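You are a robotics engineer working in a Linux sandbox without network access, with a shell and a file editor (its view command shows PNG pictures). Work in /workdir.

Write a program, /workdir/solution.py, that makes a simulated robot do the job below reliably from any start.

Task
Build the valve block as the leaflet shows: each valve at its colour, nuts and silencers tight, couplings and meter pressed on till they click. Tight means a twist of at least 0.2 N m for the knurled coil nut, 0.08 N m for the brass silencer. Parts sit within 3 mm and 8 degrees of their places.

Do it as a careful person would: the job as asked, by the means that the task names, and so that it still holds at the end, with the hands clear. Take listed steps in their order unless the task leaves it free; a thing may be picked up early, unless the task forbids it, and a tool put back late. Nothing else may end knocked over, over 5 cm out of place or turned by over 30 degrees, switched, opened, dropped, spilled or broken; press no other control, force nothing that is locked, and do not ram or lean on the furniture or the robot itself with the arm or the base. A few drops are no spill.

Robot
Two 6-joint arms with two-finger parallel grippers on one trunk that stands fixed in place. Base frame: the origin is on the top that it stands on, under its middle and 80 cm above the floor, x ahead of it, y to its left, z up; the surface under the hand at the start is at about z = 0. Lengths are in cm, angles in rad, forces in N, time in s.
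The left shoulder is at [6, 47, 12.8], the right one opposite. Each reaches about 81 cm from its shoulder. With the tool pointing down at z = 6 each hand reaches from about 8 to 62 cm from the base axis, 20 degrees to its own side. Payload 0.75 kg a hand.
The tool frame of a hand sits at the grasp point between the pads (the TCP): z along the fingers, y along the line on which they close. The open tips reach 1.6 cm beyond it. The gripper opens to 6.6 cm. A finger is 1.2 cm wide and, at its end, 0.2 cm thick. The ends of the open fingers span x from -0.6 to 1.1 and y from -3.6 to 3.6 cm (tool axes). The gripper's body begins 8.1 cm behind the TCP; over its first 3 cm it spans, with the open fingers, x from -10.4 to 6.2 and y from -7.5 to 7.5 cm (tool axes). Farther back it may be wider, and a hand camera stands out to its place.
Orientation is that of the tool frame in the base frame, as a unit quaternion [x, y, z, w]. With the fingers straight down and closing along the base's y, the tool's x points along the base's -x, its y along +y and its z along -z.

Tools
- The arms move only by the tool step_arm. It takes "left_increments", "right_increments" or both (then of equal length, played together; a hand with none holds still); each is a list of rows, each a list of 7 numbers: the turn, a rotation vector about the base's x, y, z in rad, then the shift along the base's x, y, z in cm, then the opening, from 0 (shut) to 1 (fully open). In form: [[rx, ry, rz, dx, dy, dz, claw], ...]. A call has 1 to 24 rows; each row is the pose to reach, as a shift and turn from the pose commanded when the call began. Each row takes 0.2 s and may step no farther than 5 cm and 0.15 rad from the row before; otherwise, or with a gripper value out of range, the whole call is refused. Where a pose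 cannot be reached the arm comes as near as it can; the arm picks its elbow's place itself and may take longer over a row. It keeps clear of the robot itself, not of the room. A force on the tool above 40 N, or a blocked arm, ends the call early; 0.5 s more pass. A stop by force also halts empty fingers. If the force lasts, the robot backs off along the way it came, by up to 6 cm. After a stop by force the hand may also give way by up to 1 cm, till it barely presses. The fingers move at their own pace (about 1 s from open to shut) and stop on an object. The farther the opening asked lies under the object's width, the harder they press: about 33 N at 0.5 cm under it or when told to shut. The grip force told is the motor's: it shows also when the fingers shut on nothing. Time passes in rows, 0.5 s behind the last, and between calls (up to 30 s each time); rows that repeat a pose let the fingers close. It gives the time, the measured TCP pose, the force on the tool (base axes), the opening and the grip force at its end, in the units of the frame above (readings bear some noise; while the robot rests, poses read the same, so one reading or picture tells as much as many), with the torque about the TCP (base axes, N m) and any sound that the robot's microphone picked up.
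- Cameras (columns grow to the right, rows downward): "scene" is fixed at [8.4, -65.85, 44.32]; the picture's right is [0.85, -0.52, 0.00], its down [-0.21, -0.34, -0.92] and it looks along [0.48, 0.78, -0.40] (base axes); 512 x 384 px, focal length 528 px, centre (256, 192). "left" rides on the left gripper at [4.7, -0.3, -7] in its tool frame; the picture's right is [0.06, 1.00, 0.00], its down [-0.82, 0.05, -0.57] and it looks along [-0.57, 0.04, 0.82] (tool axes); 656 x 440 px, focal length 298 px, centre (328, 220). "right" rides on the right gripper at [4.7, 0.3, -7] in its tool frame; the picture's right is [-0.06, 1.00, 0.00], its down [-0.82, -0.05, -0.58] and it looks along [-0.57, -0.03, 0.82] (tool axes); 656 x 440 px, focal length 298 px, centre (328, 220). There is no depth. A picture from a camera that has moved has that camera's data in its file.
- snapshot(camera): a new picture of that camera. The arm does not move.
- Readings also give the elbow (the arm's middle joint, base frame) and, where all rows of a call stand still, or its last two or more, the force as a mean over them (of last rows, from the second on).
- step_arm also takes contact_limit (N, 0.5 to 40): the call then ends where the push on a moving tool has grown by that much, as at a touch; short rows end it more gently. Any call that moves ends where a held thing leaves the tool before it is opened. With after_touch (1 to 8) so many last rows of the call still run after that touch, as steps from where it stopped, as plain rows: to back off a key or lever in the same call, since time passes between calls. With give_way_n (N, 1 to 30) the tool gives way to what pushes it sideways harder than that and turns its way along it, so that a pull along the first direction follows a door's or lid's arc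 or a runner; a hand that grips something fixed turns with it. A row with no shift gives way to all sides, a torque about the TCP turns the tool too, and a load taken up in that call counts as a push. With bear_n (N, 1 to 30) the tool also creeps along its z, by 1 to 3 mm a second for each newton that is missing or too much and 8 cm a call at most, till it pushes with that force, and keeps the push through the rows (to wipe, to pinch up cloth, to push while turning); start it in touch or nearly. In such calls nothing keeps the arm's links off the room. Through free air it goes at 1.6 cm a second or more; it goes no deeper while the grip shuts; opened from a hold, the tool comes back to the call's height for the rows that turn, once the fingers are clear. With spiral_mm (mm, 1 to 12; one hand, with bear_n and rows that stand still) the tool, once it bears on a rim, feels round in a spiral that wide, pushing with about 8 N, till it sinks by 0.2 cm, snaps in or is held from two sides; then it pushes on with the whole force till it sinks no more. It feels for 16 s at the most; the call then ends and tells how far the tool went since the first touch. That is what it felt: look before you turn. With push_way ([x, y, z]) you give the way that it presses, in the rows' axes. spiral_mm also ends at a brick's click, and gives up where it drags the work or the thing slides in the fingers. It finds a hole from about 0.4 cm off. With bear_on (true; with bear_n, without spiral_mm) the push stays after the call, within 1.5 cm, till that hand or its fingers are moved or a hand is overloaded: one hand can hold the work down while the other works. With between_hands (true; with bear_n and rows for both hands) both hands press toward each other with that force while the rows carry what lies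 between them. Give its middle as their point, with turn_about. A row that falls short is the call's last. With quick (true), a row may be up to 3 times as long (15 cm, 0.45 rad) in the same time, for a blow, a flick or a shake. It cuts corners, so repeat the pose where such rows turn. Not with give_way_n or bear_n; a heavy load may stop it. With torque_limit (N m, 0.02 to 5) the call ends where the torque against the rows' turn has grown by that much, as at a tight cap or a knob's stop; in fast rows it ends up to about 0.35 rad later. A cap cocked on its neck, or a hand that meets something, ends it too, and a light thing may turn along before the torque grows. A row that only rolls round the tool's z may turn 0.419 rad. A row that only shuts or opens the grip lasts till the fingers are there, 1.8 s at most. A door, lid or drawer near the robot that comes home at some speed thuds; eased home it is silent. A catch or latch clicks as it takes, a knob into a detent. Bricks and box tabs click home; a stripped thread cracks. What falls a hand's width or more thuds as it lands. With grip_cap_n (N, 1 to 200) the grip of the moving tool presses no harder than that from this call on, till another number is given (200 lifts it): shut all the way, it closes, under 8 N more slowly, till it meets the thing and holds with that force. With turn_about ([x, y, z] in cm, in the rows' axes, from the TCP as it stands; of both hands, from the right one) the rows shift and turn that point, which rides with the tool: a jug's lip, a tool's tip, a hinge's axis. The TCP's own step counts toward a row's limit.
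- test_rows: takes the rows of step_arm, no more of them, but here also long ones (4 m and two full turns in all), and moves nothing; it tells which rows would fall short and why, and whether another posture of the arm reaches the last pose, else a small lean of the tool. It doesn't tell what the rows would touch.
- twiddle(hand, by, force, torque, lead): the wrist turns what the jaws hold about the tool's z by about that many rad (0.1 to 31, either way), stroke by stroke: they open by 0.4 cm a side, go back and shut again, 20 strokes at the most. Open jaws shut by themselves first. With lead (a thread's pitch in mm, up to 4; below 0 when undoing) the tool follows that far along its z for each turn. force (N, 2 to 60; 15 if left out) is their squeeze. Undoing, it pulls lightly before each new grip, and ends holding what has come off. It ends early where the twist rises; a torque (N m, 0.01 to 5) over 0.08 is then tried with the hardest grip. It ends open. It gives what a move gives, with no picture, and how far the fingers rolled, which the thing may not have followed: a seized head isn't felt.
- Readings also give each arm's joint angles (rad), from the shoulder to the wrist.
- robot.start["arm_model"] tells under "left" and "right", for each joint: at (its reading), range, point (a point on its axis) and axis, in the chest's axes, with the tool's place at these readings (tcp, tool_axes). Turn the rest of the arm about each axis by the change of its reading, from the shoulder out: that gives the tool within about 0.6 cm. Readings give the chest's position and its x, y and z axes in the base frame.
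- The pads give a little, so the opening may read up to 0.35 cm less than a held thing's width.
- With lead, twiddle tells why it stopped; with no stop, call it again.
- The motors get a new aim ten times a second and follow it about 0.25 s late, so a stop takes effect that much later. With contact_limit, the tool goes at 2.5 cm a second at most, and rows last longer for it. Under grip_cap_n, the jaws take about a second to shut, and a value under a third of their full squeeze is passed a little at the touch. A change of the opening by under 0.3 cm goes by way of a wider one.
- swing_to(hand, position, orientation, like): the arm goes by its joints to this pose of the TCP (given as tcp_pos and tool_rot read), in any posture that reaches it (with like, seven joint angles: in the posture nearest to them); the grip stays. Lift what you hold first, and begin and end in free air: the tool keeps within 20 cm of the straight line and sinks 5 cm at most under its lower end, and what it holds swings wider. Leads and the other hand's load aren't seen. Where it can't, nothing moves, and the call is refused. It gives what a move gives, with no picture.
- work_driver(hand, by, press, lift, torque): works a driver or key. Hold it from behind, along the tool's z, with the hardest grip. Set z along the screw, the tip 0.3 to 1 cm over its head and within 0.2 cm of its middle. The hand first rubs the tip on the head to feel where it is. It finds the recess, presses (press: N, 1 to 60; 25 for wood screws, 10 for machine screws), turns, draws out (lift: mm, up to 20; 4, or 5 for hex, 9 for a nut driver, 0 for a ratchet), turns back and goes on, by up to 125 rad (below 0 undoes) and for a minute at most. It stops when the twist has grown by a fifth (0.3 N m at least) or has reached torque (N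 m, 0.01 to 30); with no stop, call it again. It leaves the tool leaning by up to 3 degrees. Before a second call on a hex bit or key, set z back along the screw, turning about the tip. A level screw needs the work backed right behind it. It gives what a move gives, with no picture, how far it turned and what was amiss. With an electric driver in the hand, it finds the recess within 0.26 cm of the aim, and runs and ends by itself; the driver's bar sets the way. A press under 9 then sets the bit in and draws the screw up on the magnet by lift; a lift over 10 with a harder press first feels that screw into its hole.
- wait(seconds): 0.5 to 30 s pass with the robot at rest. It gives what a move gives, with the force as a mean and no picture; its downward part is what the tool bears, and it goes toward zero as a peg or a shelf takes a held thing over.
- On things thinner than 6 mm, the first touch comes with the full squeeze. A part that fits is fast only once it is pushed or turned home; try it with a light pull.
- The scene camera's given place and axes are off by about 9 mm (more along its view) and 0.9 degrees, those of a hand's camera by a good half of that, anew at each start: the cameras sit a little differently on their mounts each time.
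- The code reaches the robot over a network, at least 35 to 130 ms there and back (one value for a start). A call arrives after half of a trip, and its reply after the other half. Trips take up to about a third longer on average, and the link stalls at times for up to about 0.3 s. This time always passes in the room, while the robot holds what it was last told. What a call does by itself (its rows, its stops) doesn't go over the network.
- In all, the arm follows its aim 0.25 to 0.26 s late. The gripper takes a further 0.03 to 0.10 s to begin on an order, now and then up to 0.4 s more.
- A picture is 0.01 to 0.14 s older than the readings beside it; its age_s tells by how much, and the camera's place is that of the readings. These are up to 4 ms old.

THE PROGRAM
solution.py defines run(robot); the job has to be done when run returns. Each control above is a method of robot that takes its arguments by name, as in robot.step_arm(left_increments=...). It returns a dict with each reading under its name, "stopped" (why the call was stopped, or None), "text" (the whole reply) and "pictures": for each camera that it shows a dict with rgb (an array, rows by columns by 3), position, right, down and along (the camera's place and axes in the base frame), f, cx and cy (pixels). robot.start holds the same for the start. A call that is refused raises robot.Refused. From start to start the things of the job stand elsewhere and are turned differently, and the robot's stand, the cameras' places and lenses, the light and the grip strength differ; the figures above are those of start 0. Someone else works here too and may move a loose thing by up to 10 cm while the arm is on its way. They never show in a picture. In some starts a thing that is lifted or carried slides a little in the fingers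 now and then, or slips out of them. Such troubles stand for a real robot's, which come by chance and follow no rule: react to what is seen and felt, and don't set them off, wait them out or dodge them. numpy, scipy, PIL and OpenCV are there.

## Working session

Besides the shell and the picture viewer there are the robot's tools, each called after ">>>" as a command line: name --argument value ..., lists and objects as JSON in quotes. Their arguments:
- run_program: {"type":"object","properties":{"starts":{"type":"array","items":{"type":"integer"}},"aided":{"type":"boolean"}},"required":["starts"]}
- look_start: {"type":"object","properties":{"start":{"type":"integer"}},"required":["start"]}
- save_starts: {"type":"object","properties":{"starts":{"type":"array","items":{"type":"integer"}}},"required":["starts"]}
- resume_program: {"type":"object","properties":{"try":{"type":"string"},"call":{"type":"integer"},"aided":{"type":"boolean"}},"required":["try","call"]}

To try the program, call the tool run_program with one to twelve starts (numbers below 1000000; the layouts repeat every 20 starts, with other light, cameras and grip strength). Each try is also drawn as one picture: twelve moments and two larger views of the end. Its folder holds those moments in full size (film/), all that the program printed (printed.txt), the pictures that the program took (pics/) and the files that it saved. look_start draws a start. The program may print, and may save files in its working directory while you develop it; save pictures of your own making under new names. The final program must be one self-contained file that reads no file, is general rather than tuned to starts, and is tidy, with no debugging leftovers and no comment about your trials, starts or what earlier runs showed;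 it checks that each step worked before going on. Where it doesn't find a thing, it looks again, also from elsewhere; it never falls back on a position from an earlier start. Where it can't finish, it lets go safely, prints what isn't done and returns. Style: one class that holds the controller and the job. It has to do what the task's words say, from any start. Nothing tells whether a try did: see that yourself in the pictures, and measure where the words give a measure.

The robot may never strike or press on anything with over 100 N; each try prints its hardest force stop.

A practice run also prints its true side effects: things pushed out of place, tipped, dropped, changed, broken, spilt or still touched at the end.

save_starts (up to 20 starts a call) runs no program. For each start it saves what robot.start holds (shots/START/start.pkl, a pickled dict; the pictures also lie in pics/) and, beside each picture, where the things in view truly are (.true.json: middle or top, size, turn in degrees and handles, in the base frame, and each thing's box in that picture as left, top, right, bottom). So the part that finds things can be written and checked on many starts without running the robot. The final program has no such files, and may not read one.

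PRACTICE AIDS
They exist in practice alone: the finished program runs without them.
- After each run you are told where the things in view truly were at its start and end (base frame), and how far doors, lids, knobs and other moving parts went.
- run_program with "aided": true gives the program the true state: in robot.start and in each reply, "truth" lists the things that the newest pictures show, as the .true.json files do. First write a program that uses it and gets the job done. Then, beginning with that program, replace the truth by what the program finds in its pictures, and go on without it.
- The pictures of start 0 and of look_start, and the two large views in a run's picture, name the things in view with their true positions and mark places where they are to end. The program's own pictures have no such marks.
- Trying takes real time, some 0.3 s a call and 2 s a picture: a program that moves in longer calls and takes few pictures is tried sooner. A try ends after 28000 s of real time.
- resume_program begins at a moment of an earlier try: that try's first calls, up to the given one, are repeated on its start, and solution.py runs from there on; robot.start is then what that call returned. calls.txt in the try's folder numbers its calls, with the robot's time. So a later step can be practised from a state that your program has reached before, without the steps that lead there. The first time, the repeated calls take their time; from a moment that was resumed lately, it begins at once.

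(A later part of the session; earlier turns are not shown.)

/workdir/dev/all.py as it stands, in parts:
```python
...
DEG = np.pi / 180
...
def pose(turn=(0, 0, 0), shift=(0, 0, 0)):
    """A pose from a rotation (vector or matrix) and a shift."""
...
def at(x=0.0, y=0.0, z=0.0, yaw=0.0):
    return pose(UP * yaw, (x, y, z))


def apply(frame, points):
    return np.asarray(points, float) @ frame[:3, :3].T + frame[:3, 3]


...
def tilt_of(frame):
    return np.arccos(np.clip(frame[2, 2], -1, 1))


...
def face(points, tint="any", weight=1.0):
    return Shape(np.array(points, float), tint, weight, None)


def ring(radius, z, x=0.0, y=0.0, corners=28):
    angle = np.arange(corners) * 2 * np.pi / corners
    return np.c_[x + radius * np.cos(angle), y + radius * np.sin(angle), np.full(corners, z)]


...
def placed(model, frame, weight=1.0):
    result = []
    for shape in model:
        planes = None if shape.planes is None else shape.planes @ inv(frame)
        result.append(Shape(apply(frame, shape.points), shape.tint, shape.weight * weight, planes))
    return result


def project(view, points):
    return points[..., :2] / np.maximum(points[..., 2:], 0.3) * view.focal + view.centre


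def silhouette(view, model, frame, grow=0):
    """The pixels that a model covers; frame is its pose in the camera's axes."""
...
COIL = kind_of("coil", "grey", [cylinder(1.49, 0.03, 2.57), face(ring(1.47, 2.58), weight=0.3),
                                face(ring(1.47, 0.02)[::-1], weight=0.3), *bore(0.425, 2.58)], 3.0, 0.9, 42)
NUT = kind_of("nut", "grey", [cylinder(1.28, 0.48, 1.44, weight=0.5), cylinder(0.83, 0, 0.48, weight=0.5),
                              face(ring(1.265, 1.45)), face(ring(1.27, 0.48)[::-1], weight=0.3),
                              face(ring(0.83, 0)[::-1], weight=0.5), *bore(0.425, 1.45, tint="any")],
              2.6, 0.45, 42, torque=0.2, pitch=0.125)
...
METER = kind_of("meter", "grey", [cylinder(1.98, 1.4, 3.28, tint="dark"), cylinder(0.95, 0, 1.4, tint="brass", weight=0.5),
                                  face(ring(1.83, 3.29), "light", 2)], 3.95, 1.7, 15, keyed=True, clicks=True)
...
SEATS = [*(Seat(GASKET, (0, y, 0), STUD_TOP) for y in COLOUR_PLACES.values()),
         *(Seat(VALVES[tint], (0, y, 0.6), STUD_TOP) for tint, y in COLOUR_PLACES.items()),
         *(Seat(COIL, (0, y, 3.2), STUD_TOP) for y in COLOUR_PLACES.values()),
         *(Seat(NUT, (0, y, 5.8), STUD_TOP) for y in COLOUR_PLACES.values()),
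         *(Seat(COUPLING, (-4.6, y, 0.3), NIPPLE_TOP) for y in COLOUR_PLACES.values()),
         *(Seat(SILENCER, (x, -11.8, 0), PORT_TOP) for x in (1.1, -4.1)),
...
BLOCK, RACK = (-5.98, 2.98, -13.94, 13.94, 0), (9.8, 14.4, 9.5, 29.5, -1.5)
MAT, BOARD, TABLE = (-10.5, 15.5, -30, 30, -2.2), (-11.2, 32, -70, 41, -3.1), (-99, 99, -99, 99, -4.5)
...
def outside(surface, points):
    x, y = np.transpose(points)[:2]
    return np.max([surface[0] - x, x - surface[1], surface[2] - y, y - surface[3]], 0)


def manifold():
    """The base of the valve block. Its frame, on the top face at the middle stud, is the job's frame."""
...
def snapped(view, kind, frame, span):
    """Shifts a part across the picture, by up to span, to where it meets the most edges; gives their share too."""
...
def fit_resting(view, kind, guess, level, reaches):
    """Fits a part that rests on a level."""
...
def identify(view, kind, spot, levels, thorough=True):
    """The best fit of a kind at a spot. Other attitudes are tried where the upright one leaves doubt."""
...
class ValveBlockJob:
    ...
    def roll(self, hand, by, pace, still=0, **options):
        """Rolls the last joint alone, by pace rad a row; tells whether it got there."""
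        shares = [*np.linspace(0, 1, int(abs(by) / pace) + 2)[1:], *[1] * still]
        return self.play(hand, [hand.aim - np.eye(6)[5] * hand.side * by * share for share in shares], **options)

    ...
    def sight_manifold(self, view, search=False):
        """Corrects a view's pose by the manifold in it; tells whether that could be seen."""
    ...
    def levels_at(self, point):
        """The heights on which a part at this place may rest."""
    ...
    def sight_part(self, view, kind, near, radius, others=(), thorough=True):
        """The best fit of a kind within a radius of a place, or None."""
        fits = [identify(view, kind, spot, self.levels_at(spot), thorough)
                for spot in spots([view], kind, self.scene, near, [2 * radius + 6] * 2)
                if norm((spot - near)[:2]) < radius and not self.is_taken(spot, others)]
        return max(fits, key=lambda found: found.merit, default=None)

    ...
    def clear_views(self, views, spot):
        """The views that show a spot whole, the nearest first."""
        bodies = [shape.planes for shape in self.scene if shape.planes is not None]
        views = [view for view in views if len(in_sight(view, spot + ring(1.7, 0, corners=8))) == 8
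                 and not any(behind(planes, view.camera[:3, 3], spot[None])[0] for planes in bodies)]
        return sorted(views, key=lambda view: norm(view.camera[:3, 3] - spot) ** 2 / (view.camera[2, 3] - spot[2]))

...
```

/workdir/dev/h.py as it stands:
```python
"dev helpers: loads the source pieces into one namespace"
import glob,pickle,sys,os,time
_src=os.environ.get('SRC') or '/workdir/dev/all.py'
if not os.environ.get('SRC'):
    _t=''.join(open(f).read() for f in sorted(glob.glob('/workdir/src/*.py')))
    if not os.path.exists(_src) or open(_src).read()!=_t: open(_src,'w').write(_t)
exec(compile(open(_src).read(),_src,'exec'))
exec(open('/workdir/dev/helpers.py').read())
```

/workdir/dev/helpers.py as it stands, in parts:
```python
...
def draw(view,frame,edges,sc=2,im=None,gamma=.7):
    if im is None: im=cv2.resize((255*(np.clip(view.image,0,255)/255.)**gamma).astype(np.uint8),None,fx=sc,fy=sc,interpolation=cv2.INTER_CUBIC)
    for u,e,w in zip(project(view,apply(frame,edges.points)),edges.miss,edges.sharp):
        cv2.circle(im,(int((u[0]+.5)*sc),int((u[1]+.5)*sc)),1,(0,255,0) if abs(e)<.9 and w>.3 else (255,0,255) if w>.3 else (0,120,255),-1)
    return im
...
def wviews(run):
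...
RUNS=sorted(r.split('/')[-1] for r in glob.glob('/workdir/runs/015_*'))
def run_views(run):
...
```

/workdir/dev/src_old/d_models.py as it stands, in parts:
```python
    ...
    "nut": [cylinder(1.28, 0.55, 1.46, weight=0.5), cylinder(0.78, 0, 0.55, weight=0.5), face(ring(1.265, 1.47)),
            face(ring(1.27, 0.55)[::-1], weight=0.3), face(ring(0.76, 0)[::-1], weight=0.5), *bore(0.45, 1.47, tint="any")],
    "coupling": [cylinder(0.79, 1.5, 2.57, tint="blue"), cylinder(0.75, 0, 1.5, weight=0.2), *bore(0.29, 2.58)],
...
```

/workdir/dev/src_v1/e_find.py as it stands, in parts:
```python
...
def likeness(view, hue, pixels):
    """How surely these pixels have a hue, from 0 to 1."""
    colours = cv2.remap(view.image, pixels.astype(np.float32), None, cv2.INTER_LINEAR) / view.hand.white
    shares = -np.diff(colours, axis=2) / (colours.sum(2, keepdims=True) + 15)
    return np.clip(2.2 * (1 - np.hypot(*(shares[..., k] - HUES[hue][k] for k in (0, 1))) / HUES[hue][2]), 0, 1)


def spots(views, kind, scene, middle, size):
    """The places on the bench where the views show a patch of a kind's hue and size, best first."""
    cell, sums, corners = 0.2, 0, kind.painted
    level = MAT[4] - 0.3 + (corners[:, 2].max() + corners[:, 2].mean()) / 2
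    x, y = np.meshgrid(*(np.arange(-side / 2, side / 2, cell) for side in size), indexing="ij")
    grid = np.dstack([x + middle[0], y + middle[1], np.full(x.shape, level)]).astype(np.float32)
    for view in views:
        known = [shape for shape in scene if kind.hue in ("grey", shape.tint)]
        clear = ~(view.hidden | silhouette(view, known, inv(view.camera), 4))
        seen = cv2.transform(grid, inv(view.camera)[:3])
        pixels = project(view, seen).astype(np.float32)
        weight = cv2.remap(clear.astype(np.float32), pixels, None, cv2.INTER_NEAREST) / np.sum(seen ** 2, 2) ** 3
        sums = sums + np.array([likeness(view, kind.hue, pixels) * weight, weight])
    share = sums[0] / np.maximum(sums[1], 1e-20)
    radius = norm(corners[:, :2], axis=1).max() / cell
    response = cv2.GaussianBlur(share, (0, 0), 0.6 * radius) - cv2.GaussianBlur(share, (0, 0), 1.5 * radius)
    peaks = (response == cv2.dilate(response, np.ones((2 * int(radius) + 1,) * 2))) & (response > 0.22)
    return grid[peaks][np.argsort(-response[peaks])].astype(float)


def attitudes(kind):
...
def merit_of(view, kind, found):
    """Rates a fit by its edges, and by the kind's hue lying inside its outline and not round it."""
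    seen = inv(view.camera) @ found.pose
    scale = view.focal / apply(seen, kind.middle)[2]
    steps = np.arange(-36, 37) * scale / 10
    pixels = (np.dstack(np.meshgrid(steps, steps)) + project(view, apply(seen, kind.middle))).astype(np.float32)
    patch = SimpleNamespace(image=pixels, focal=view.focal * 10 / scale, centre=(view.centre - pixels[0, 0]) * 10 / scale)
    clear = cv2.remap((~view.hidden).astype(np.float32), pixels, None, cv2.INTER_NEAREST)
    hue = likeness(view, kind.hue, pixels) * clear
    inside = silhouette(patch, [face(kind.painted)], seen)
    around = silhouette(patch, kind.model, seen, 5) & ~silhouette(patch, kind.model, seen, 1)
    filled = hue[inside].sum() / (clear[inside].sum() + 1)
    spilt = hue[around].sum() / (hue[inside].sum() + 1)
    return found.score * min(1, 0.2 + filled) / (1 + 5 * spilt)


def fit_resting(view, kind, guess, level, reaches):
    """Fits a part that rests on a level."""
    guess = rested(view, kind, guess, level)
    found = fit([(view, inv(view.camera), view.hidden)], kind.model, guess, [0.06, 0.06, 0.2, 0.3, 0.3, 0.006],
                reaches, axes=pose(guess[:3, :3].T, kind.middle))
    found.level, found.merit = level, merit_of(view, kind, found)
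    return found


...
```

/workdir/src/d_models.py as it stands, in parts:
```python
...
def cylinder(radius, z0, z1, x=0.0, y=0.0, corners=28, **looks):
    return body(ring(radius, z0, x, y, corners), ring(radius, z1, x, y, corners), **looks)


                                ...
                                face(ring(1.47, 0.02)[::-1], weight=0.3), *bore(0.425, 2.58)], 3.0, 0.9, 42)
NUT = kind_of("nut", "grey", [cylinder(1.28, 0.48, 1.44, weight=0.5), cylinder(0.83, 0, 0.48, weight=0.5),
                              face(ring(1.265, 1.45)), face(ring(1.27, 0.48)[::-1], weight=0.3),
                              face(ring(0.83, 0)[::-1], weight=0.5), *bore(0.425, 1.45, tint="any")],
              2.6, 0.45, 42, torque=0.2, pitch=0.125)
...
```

View /tmp/a.png

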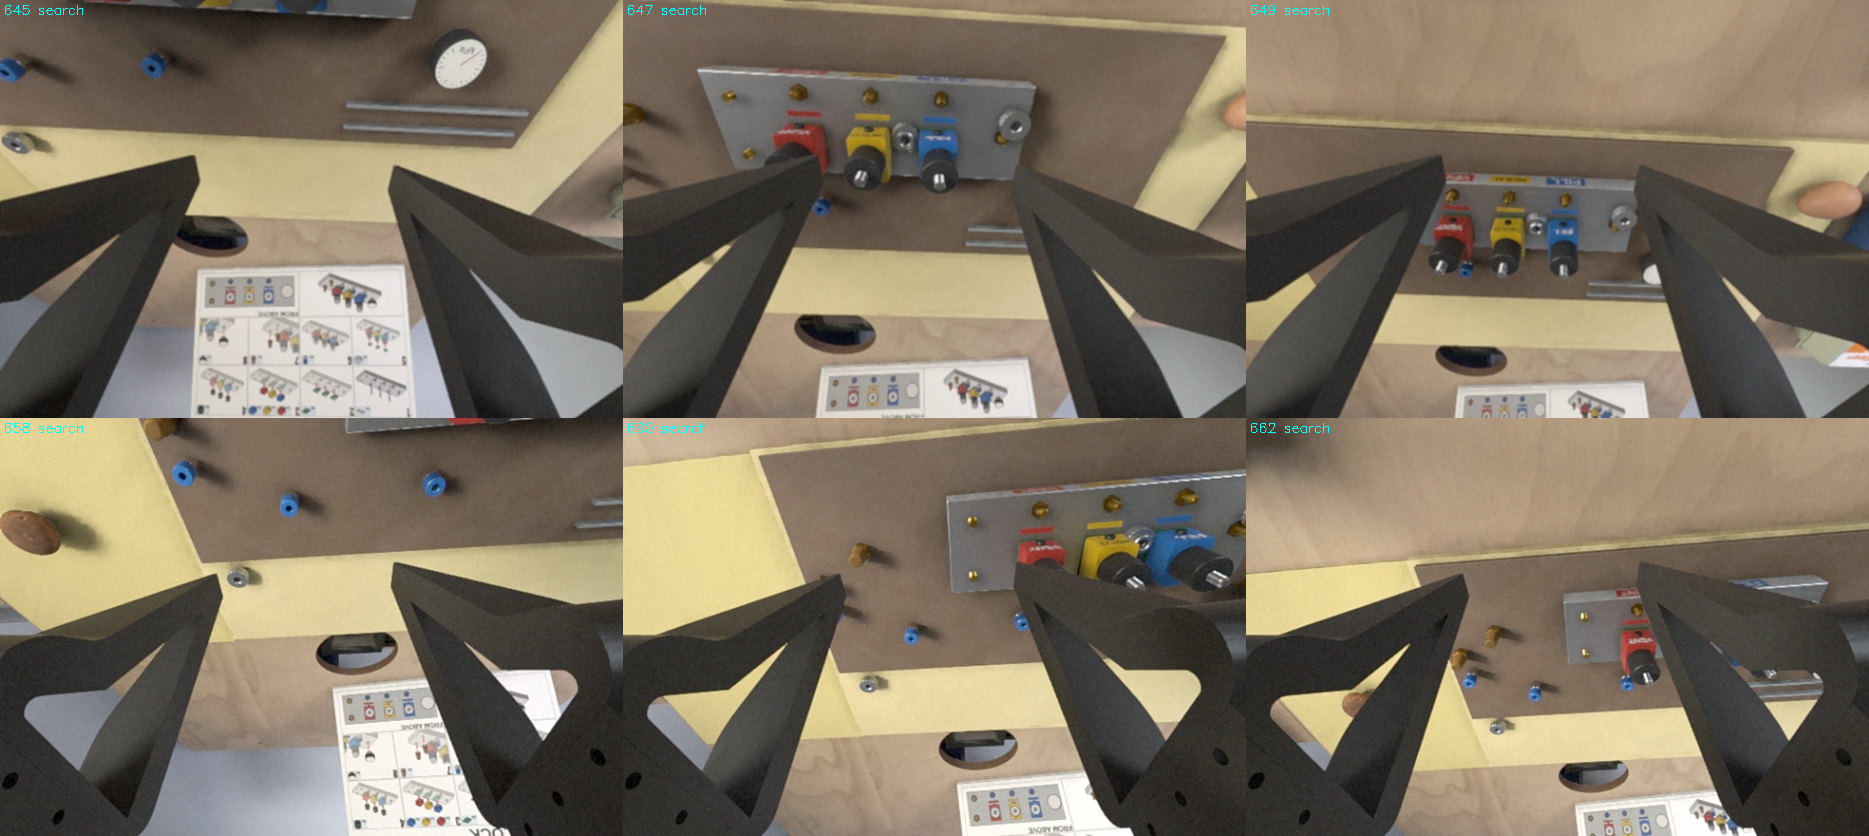

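```bash
cd /workdir; cp -r src dev/src_v2; cat > /tmp/p1.py <<'E'
import re
def sub(f,a,b,n=1):
    p='/workdir/src/'+f; s=open(p).read(); assert s.count(a)>=1,(f,a); assert n!=1 or s.count(a)==1,(f,a,s.count(a)); open(p,'w').write(s.replace(a,b))
# ---- finding on the block
sub('e_find.py','''        known = [shape for shape in scene if kind.hue in ("grey", shape.tint)]
        clear = ~(view.hidden | silhouette(view, known, inv(view.camera), 4))
        seen = cv2.transform(grid, inv(view.camera)[:3])
        pixels = project(view, seen).astype(np.float32)
        weight = cv2.remap(clear.astype(np.float32), pixels, None, cv2.INTER_NEAREST) / np.sum(seen ** 2, 2) ** 3
        sums = sums + np.array([likeness(view, kind.hue, pixels) * weight, weight])
''','''        seen = cv2.transform(grid, inv(view.camera)[:3])
        pixels = project(view, seen).astype(np.float32)
        known = [shape for shape in scene if kind.hue in ("grey", shape.tint)]
        clear, sure = ~silhouette(view, known, inv(view.camera), 4), likeness(view, kind.hue, pixels)
        if kind.hue == "grey":
            top = cv2.erode(silhouette(view, scene[1:2], inv(view.camera)).astype(np.uint8), np.ones((9, 9))) > 0
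            top &= ~silhouette(view, scene[2:], inv(view.camera), 5)
            clear, sure = clear | top, np.where(sampled(top, pixels), sampled(roughness(view), pixels), sure)
        weight = sampled(clear & ~view.hidden, pixels) / np.sum(seen ** 2, 2) ** 3
        sums = sums + np.array([sure * weight, weight])
''')
sub('e_find.py','''def spots(views, kind, scene, middle, size):
    """The places on the bench where the views show a patch of a kind's hue and size, best first."""
''','''def sampled(picture, pixels):
    return cv2.remap(picture.astype(np.float32), pixels, None, cv2.INTER_NEAREST)


def roughness(view):
    """How surely there are edges round each pixel, from 0 to 1."""
    brightness = np.log(view.image.mean(2) + 20)
    return (np.abs(cv2.Laplacian(cv2.GaussianBlur(brightness, (0, 0), 1), -1)) * 120 - 0.5).clip(0, 1)


def spots(views, kind, scene, middle, size):
    """The places where the views show a patch of a kind's hue and size, best first.

    On the grey top of the manifold, a grey part shows by its edges instead.
    """
''')
sub('e_find.py','''    clear = cv2.remap((~view.hidden).astype(np.float32), pixels, None, cv2.INTER_NEAREST)
''','''    clear = sampled(~view.hidden, pixels)
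''')
sub('e_find.py','''    spilt = hue[around].sum() / (hue[inside].sum() + 1)
''','''    spilt = 0.04 if kind.hue == "grey" and found.level == BLOCK[4] else hue[around].sum() / (hue[inside].sum() + 1)
''')
sub('e_find.py','''    found.level, found.merit = level, merit_of(view, kind, found)
''','''    found.level = level
    found.merit = merit_of(view, kind, found)
''')
E
python /tmp/p1.py; cat > /tmp/t4.py <<'E'
exec(open('/workdir/dev/h.py').read())
V=run_views('016_start0')
J=object.__new__(ValveBlockJob)
J.scene=manifold()+[s for o in SEATS[:9] for s in placed(o.kind.model,at(*o.place),.5)]
ims=[]
for ns in (range(457,481),range(639,663),range(827,851),range(943,968)):
    vs=[V(n) for n in ns if n in V.meta]
    for v in vs:
        v.hand.sightings=[1]; J.base=v.base; ok=J.sight_manifold(v)
    J.base=vs[0].base; J.bench=inv(V.meta[min(k for k in V.meta if k>60)]['base'])
    print([(apply(J.base,t['centre']).round(1).tolist(),t['tilt']) for v in vs[4:5] for t in v.truth if 'nut' in t['name']])
    for kind in (NUT,COIL,METER):
        S=[s for s in spots(vs,kind,J.scene,(0,0,0),(30,40)) if outside(BLOCK,s)<2.5]
        for s in S:
            cv=J.clear_views(vs,s); r=[]
            for v in cv[:3]:
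                f=J.sight_part(v,kind,s,1.8)
                r.append(f and f'{v.n}:{f.merit:.2f}/{f.score:.2f} L{f.level} t{tilt_of(f.pose)/DEG:.0f} {apply(f.pose,kind.middle).round(1)}')
            print(' ',kind.name,s.round(1),r)
E
python /tmp/t4.py
```

```text
[([-1.5, 2.8, 0.5], 180), ([16.7, -22.0, -2.6], 0), ([17.0, -26.7, -2.6], 0)]
  nut [-0.6  2.8 -1.5] []
  coil [-0.8  3.  -0.6] []
  meter [-1.   3.   0.1] ['465:0.19/0.29 L0 t51 [-1.6  3.   1.8]', '467:0.21/0.33 L0 t1 [-1.9  3.4  1.7]']
[([-1.6, 2.8, 0.5], 180), ([-3.2, 12.3, 0.5], 0), ([17.0, -26.9, -2.6], 0)]
  nut [-0.4  2.8 -1.5] []
  nut [-2.6 12.8 -1.5] []
  coil [-0.8  3.  -0.6] []
  coil [-3.2 12.4 -0.6] []
  meter [-0.8  3.   0.1] ['647:0.22/0.33 L0 t15 [-0.7  3.3  1.8]', '649:0.26/0.40 L0 t25 [-2.   3.2  1.9]']
  meter [-3.6 12.2  0.1] ['647:0.26/0.31 L0 t30 [-4.4 11.4  1.9]', None]
[([-1.5, 2.8, 0.5], 180), ([-3.2, 12.3, 0.5], 0), ([-2.5, 8.5, 0.5], 180)]
  nut [-0.   2.8 -1.5] []
  nut [-2.4 12.8 -1.5] []
  nut [-1.4  8.4 -1.5] []
  coil [-0.8  3.  -0.6] []
  coil [-1.8  9.2 -0.6] []
  coil [-3.2 12.6 -0.6] []
  meter [-2.2  9.4  0.1] ['835:0.23/0.28 L0 t94 [-2.   9.4  2.1]', '829:0.25/0.30 L0 t85 [-2.7 11.3  2. ]', '837:0.21/0.25 L0 t50 [-3.5  9.   1.8]']
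  meter [-0.8  3.   0.1] ['835:0.23/0.34 L0 t15 [-0.7  3.3  1.8]', '837:0.28/0.41 L0 t23 [-2.   3.3  1.9]']
[([-1.5, 2.8, 0.5], 180), ([-3.2, 12.3, 0.5], 0), ([-2.5, 8.5, 0.5], 180)]
  nut [-0.6  3.  -1.5] []
  nut [-1.6  8.6 -1.5] []
  nut [-2.4 12.8 -1.5] []
  coil [-1.   3.  -0.6] []
  coil [-1.8  9.2 -0.6] []
  coil [-3.2 12.6 -0.6] []
  meter [-2.4  9.4  0.1] ['951:0.25/0.30 L0 t88 [-2.2  9.5  2. ]', '945:0.23/0.28 L0 t85 [-3.1 11.3  2. ]', '953:0.21/0.25 L0 t91 [-2.6  9.3  2. ]']
  meter [-1.   3.   0.1] ['951:0.28/0.42 L0 t84 [-0.6  2.4  2. ]', '953:0.23/0.35 L0 t13 [-2.   3.3  1.8]']
```

```bash
cd /workdir; cat > /tmp/sub.py <<'E'
def sub(f,a,b,n=1):
    p='/workdir/src/'+f; s=open(p).read(); assert s.count(a)>=1,(f,a); assert n!=1 or s.count(a)==1,(f,a,s.count(a)); open(p,'w').write(s.replace(a,b))
E
cat > /tmp/p2.py <<'E'
exec(open('/tmp/sub.py').read())
sub('e_find.py','''    level = MAT[4] - 0.3 + (corners[:, 2].max() + corners[:, 2].mean()) / 2
    x, y = np.meshgrid(*(np.arange(-side / 2, side / 2, cell) for side in size), indexing="ij")
    grid = np.dstack([x + middle[0], y + middle[1], np.full(x.shape, level)]).astype(np.float32)
''','''    grid = np.dstack(np.meshgrid(*(np.arange(-side / 2, side / 2, cell) + mid for side, mid in zip(size, middle))))
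    floor = np.where(outside(BLOCK, grid).T < 0, BLOCK[4], MAT[4]) - 0.3
    grid = np.dstack([grid, floor + (corners[:, 2].max() + corners[:, 2].mean()) / 2]).astype(np.float32)
''')
E
python /tmp/p2.py; python /tmp/t4.py
```

```text
[([-1.5, 2.8, 0.5], 180), ([16.7, -22.0, -2.6], 0), ([17.0, -26.7, -2.6], 0)]
  nut [-1.4  3.   0.7] ['465:0.48/0.59 L0 t5 [-1.5  3.   0.8]', '467:0.50/0.60 L0 t3 [-1.8  2.7  0.8]', None]
  coil [-2.2  3.   1.6] ['465:0.37/0.51 L0 t87 [-0.9  2.8  1.5]', '467:0.35/0.44 L0 t91 [-1.7  2.9  1.5]', None]
  meter [-2.6  3.   2.3] ['465:0.18/0.26 L0 t12 [-2.5  3.6  1.8]', '467:0.24/0.37 L0 t14 [-2.   3.5  1.8]', None]
[([-1.6, 2.8, 0.5], 180), ([-3.2, 12.3, 0.5], 0), ([17.0, -26.9, -2.6], 0)]
  nut [-1.6  3.   0.7] ['647:0.50/0.61 L0 t18 [-1.9  3.3  0.9]', '649:0.51/0.62 L0 t24 [-1.8  2.9  1. ]', '660:0.38/0.50 L0 t50 [-2.7  1.8  1.1]']
  nut [-3.4 12.6  0.7] ['647:0.64/0.77 L0 t11 [-3.1 12.5  0.9]', '641:0.59/0.70 L0 t2 [-3.  12.6  0.7]']
  coil [-2.2  3.   1.6] ['647:0.31/0.40 L0 t3 [-1.9  2.8  1.3]', '649:0.57/0.72 L0 t84 [-0.5  2.9  1.6]', None]
  coil [-3.8 12.4  1.6] ['647:0.32/0.38 L0 t2 [-3.3 11.9  1.3]', '641:0.39/0.47 L0 t55 [-4.7 13.3  1.9]']
  meter [-2.6  3.   2.3] ['647:0.26/0.39 L0 t85 [-1.5  2.4  2. ]', '649:0.26/0.41 L0 t29 [-1.9  3.2  1.9]', None]
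  meter [-4.  12.   2.3] ['647:0.26/0.31 L0 t30 [-4.4 11.4  1.9]', None]
[([-1.5, 2.8, 0.5], 180), ([-3.2, 12.3, 0.5], 0), ([-2.5, 8.5, 0.5], 180)]
  nut [-1.6  3.   0.7] ['835:0.52/0.62 L0 t1 [-1.5  3.   0.7]', '837:0.53/0.63 L0 t22 [-1.8  3.   1. ]', '848:0.37/0.53 L0 t57 [-2.5  1.6  1.2]']
  nut [-2.4  9.   0.7] ['835:0.49/0.58 L0 t13 [-2.4  8.5  0.9]', '837:0.46/0.55 L0 t23 [-2.8  8.5  1. ]', '829:0.53/0.64 L0 t2 [-2.4  9.1  0.7]']
  nut [-3.4 12.8  0.7] ['835:0.67/0.80 L0 t4 [-3.  12.5  0.8]', '829:0.63/0.76 L0 t2 [-3.  12.5  0.7]']
  coil [-2.   3.   1.6] ['835:0.37/0.50 L0 t89 [-1.   2.8  1.5]', '837:0.43/0.56 L0 t104 [-1.1  2.8  1.7]', None]
  coil [-3.   8.6  1.6] ['835:0.38/0.45 L0 t47 [-2.7  9.2  2. ]', '837:0.38/0.45 L0 t49 [-3.1  9.1  2. ]', None]
  coil [-3.8 12.2  1.6] ['835:0.43/0.51 L0 t104 [-4.8 11.8  1.8]', None]
  meter [-3.   9.4  2.3] ['835:0.22/0.27 L0 t53 [-2.   9.6  1.8]', '829:0.25/0.30 L0 t93 [-3.1 10.4  2.1]', '837:0.27/0.32 L0 t12 [-1.9  9.   1.8]']
  meter [-2.4  2.8  2.3] ['835:0.26/0.38 L0 t87 [-1.7  2.4  2. ]', '837:0.28/0.41 L0 t23 [-2.   3.3  1.9]', None]
[([-1.5, 2.8, 0.5], 180), ([-3.2, 12.3, 0.5], 0), ([-2.5, 8.5, 0.5], 180)]
  nut [-1.6  3.   0.7] ['951:0.43/0.54 L0 t12 [-1.4  3.   0.9]', '953:0.46/0.57 L0 t3 [-1.8  2.8  0.8]', '964:0.36/0.48 L0 t48 [-2.6  2.3  1.1]']
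  nut [-2.6  9.   0.7] ['951:0.49/0.59 L0 t47 [-2.3  8.6  1.1]', '945:0.55/0.66 L0 t2 [-2.4  9.1  0.8]', '953:0.48/0.58 L0 t9 [-3.1  8.4  0.8]']
  nut [-3.4 12.8  0.7] ['951:0.64/0.77 L0 t12 [-3.  12.5  0.9]', '945:0.63/0.76 L0 t1 [-3.  12.5  0.7]']
  coil [-2.2  3.   1.6] ['951:0.31/0.40 L0 t3 [-2.   2.8  1.3]', '953:0.36/0.46 L0 t91 [-1.7  3.   1.5]', None]
  coil [-2.8  8.8  1.6] ['951:0.34/0.41 L0 t48 [-2.6  9.2  2. ]', '945:0.31/0.41 L0 t50 [-2.4 10.   2. ]', '953:0.37/0.45 L0 t51 [-3.1  9.2  2. ]']
  coil [-3.8 12.2  1.6] ['951:0.42/0.51 L0 t102 [-4.9 11.8  1.7]', None]
  meter [-3.   9.4  2.3] ['951:0.15/0.18 L0 t12 [-3.3  8.4  1.8]', '945:0.24/0.29 L0 t94 [-3.  10.4  2.1]', '953:0.28/0.34 L0 t89 [-4.7  8.9  2. ]']
  meter [-2.6  2.8  2.3] ['951:0.25/0.37 L0 t86 [-1.7  2.4  2. ]', '953:0.25/0.38 L0 t18 [-2.   3.5  1.9]', None]
```

```bash
cd /workdir; cat > /tmp/t5.py <<'E'
exec(open('/workdir/dev/h.py').read())
V=run_views('016_start0')
J=object.__new__(ValveBlockJob)
J.scene=manifold()+[s for o in SEATS[:9] for s in placed(o.kind.model,at(*o.place),.5)]
ims=[]
for n,c in ((835,(-2.5,8.5)),(829,(-2.5,8.5)),(835,(-1.5,2.8)),(835,(-3.1,12.4))):
    v=V(n); v.hand.sightings=[1]; J.base=v.base; J.sight_manifold(v)
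    for flip in (0,1):
        g=at(*c,0.72)@pose((np.pi*flip,0,0))@at(z=-0.72)
        g=snapped(v,NUT,g,.6)[1]
        f=fit_resting(v,NUT,g,0,(4,3,2)); print(n,c,flip,f.score,f.merit,tilt_of(f.pose)/DEG)
        im=draw(v,inv(v.camera)@f.pose,f.edges[0],sc=6); u=(project(v,apply(inv(v.camera),(*c,.7)))*6).astype(int)
        ims.append(im[max(0,u[1]-170):u[1]+170,u[0]-170:u[0]+170])
h=min(i.shape[0] for i in ims)
cv2.imwrite('/tmp/a.png',np.vstack([np.hstack([i[:h] for i in ims[k::2]]) for k in (0,1)])[...,::-1])
E
python /tmp/t5.py
```

```text
835 (-2.5, 8.5) 0 0.47629265583392133 0.3969105465282678 0.6969970682043906
835 (-2.5, 8.5) 1 0.46820166624954823 0.3901680552079569 179.6441581545238
829 (-2.5, 8.5) 0 0.6177818071013862 0.5148181725844885 1.5343033248336806
829 (-2.5, 8.5) 1 0.6928098433472119 0.5773415361226766 179.43934041645736
835 (-1.5, 2.8) 0 0.6203943679508133 0.5157254528216303 0.6097639478846467
835 (-1.5, 2.8) 1 0.5471854056896185 0.4559878380746821 179.48993478164653
835 (-3.1, 12.4) 0 0.759142454970683 0.6326187124755692 1.863806772923928
835 (-3.1, 12.4) 1 0.4439762820087365 0.36998023500728044 179.52957195905395
```

View /tmp/a.png

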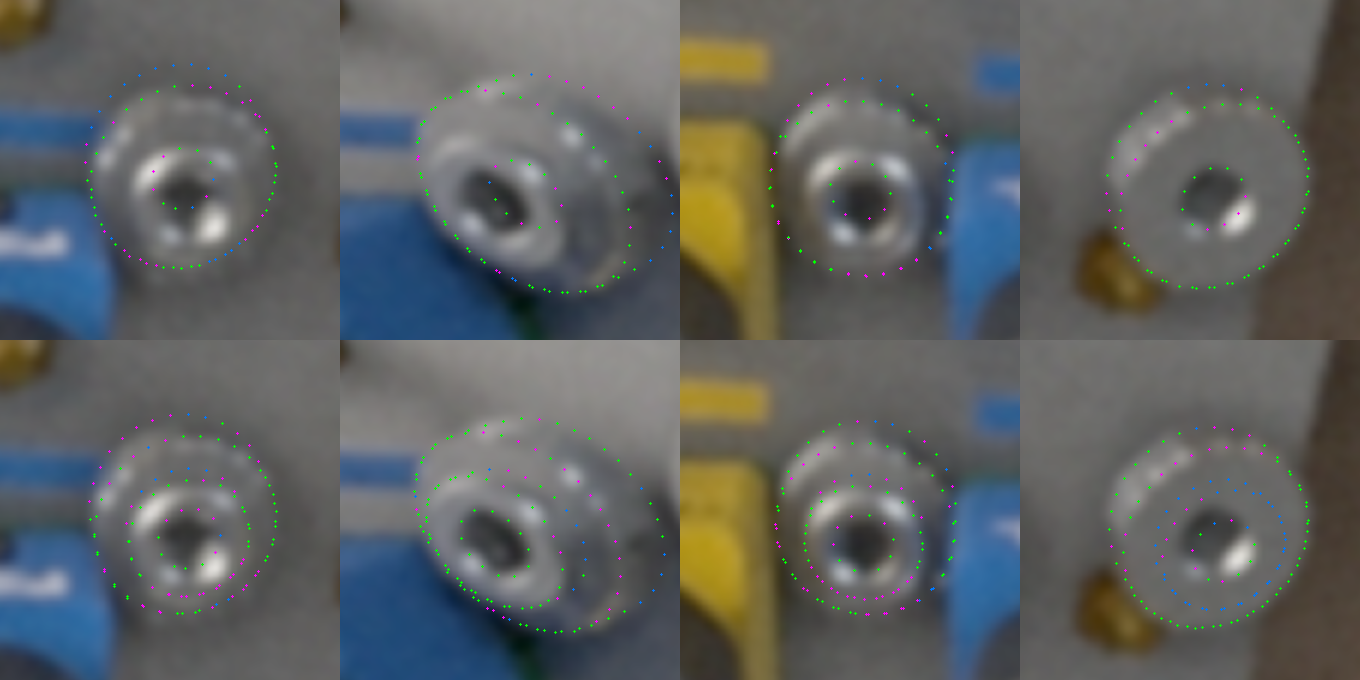

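```bash
cd /workdir; grep -h -E "sight_part \{.* t(8[0-9]|9[0-9]|4[5-9]|5[0-9])\.[0-9]>" runs/017_start2{10,13,03}/trace.txt | grep -v "^  4[0-9] " | cut -c1-150 | head; grep -h "note close" runs/017_start2{10,13,03}/trace.txt | grep -E "t(8[0-9]|9[0-9]|4[5-9]|5[0-9])\.[0-9]>" 
```

```text
 173  235.5      = sight_part {pose=<16.37 -13.77 -1.85 y16 t86.9> score=0.67 count=42.20 level=-3.10 merit=0.56} 
 175  239.0      = sight_part {pose=<16.37 -13.77 -1.83 y3 t89.3> score=0.70 count=35.40 level=-3.10 merit=0.60} 
 137  213.7      = sight_part {pose=<16.35 -26.53 -1.88 y3 t84.0> score=0.73 count=33.50 level=-3.10 merit=0.64} 
 119  178.2      = sight_part {pose=<12.00 22.24 -0.36 y96 t50.9> score=0.42 count=57.90 level=-1.50 merit=0.17} 
 156  229.1      = sight_part {pose=<15.95 -25.31 -2.37 y16 t52.8> score=0.71 count=35.50 level=-3.10 merit=0.62} 
 182  245.9       note close 0.70 <16.33 -13.81 -1.82 y5 t89.5>
 140  217.5       note close 0.54 <16.37 -26.52 -1.90 y3 t81.9>
 164  237.3       note close 0.56 <15.90 -25.32 -2.40 y17 t50.4>
 169  241.0       note close 0.65 <15.94 -25.35 -2.41 y15 t48.9>
```

```bash
cd /workdir; cat > /tmp/t6.py <<'E'
exec(open('/workdir/dev/h.py').read())
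J=object.__new__(ValveBlockJob); J.scene=manifold()
ims=[]
for run,n,c in (('210',182,(16.4,-13.8)),('210',175,(16.4,-13.8)),('213',140,(16.4,-26.5)),('203',169,(16,-25.3))):
    v=run_views('017_start'+run)(n); J.base=v.base; J.bench=inv(v.base)
    f=J.sight_part(v,NUT,np.array([*c,-2]),3)
    print(f.score,f.merit,tilt_of(f.pose)/DEG)
    im=draw(v,inv(v.camera)@f.pose,f.edges[0],sc=4); u=(project(v,apply(inv(v.camera)@f.pose,NUT.middle))*4).astype(int)
    ims.append(im[max(0,u[1]-230):u[1]+230,u[0]-230:u[0]+230])
h=min(i.shape[0] for i in ims)
cv2.imwrite('/tmp/a.png',np.hstack([i[:h] for i in ims])[...,::-1])
E
python /tmp/t6.py
```

```text
0.7008199245493658 0.5985276339457586 89.48514839324132
0.7017903037161005 0.6050538248575353 89.35387201540094
0.6911123761286283 0.6045050347949488 90.50411644162784
0.641959294179504 0.6117446646779127 49.2539763821163
```

View /tmp/a.png

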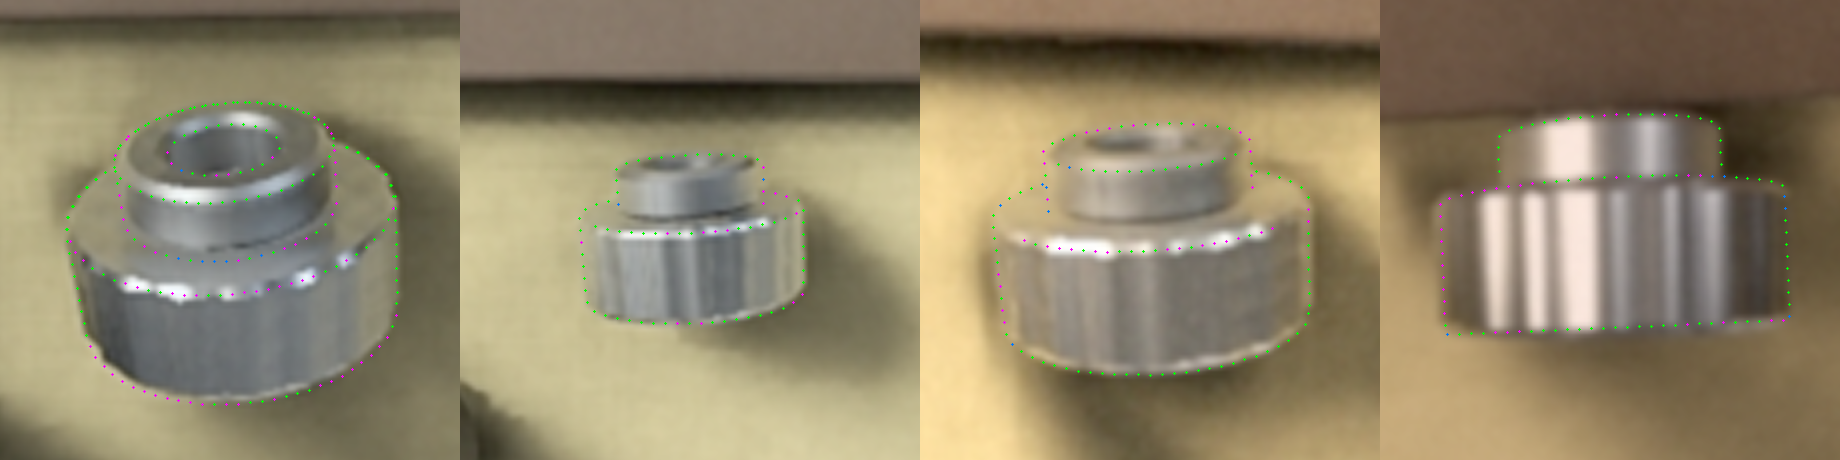

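```bash
cd /workdir; cat > /tmp/p3.py <<'E'
exec(open('/tmp/sub.py').read())
sub('d_models.py','cylinder(0.83, 0, 0.48, weight=0.5)','cylinder(0.79, 0, 0.48, weight=0.5)')
sub('d_models.py','face(ring(0.83, 0)[::-1], weight=0.5)','face(ring(0.76, 0)[::-1], weight=0.5)')
E
python /tmp/p3.py; cat > /tmp/t7.py <<'E'
exec(open('/workdir/dev/h.py').read())
J=object.__new__(ValveBlockJob); J.scene=manifold()
def rough(v,f):
    p=project(v,apply(inv(v.camera)@f.pose,np.vstack([ring(.8,1.45),ring(.9,1.45)]))).astype(np.float32)[None]
    b=cv2.remap(np.log(v.image.mean(2)+20),p,None,cv2.INTER_LINEAR).ravel()
    return sampled(roughness(v),p).mean(), np.abs(b-np.roll(b,2)).mean()
V=run_views('016_start0')
for n,c in ((835,(-2.5,8.5)),(829,(-2.5,8.5)),(835,(-1.5,2.8)),(837,(-1.5,2.8)),(951,(-2.5,8.5)),(835,(-3.1,12.4)),(829,(-3.1,12.4))):
    v=V(n); v.hand.sightings=[1]; J.base=v.base; J.sight_manifold(v)
    r=[]
    for flip in (0,1):
        g=at(*c,0.72)@pose((np.pi*flip,0,0))@at(z=-0.72)
        g=snapped(v,NUT,g,.6)[1]
        f=fit_resting(v,NUT,g,0,(4,3,2)); r+=[f.score]
        if not flip: r+=rough(v,f)
    print(n,c,np.array(r))
out=[]
for run in RUNS:
    D,Vs=wviews(run); J.base=D['base']; J.bench=inv(J.base); r=[]
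    for t in D['truth']:
        if t['kind'] is NUT and t['tilt']<5:
            for v in J.clear_views(Vs,t['c'])[:2]:
                f=identify(v,NUT,t['c'],J.levels_at(t['c']),False)
                if f.merit>.5: r.append([norm(v.camera[:3,3]-t['c']),*rough(v,f)])
    r=np.array(r); print(run,r[:,1].round(2),r[:,2].round(3))
E
python /tmp/t7.py
```

```text
835 (-2.5, 8.5) [0.48 0.9  0.15 0.54]
829 (-2.5, 8.5) [0.64 0.8  0.18 0.62]
835 (-1.5, 2.8) [0.63 0.85 0.14 0.61]
837 (-1.5, 2.8) [0.5  0.92 0.14 0.54]
951 (-2.5, 8.5) [0.52 0.84 0.15 0.56]
835 (-3.1, 12.4) [0.74 0.49 0.02 0.49]
829 (-3.1, 12.4) [0.74 0.22 0.02 0.36]
015_start122 [0.17 0.28 0.18 0.03 0.25 0.68] [0.01 0.01 0.01 0.03 0.01 0.02]
015_start123 [0.   0.13 0.   0.08] [0.01 0.01 0.01 0.01]Traceback (most recent call last):
  File "/tmp/t7.py", line 25, in <module>
    r=np.array(r); print(run,r[:,1].round(2),r[:,2].round(3))
                             ~^^^^^
IndexError: too many indices for array: array is 1-dimensional, but 2 were indexed
```

```bash
cd /workdir; sed -i 's/r=np.array(r); print(run,r\[:,1\].round(2),r\[:,2\].round(3))/r=np.array(r).reshape(-1,3); print(run,(r[:,2]*100).round(1))/' /tmp/t7.py; python /tmp/t7.py | tail -12
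```

```text
015_start122 [1.5 1.  1.4 2.8 1.4 1.6]
015_start123 [1.  1.1 0.9 0.6]
015_start124 []
015_start126 [1.2 0.8 3.  3.5]
015_start128 [0.6 1.3 0.8 0.7]
015_start130 [1.6 2.1]
015_start131 [1.1 0.8 0.9 0.7 0.8 1.3]
015_start132 [0.9 1.  0.8 0.8]
015_start133 [1.3 1.4 1.3]
015_start135 [1.1 0.4 1.9 0.6]
015_start136 [1.3 2.3 0.9 1.1 1.5 1.1]
015_start139 [1.  2.1 0.7 0.6 1.1]
```

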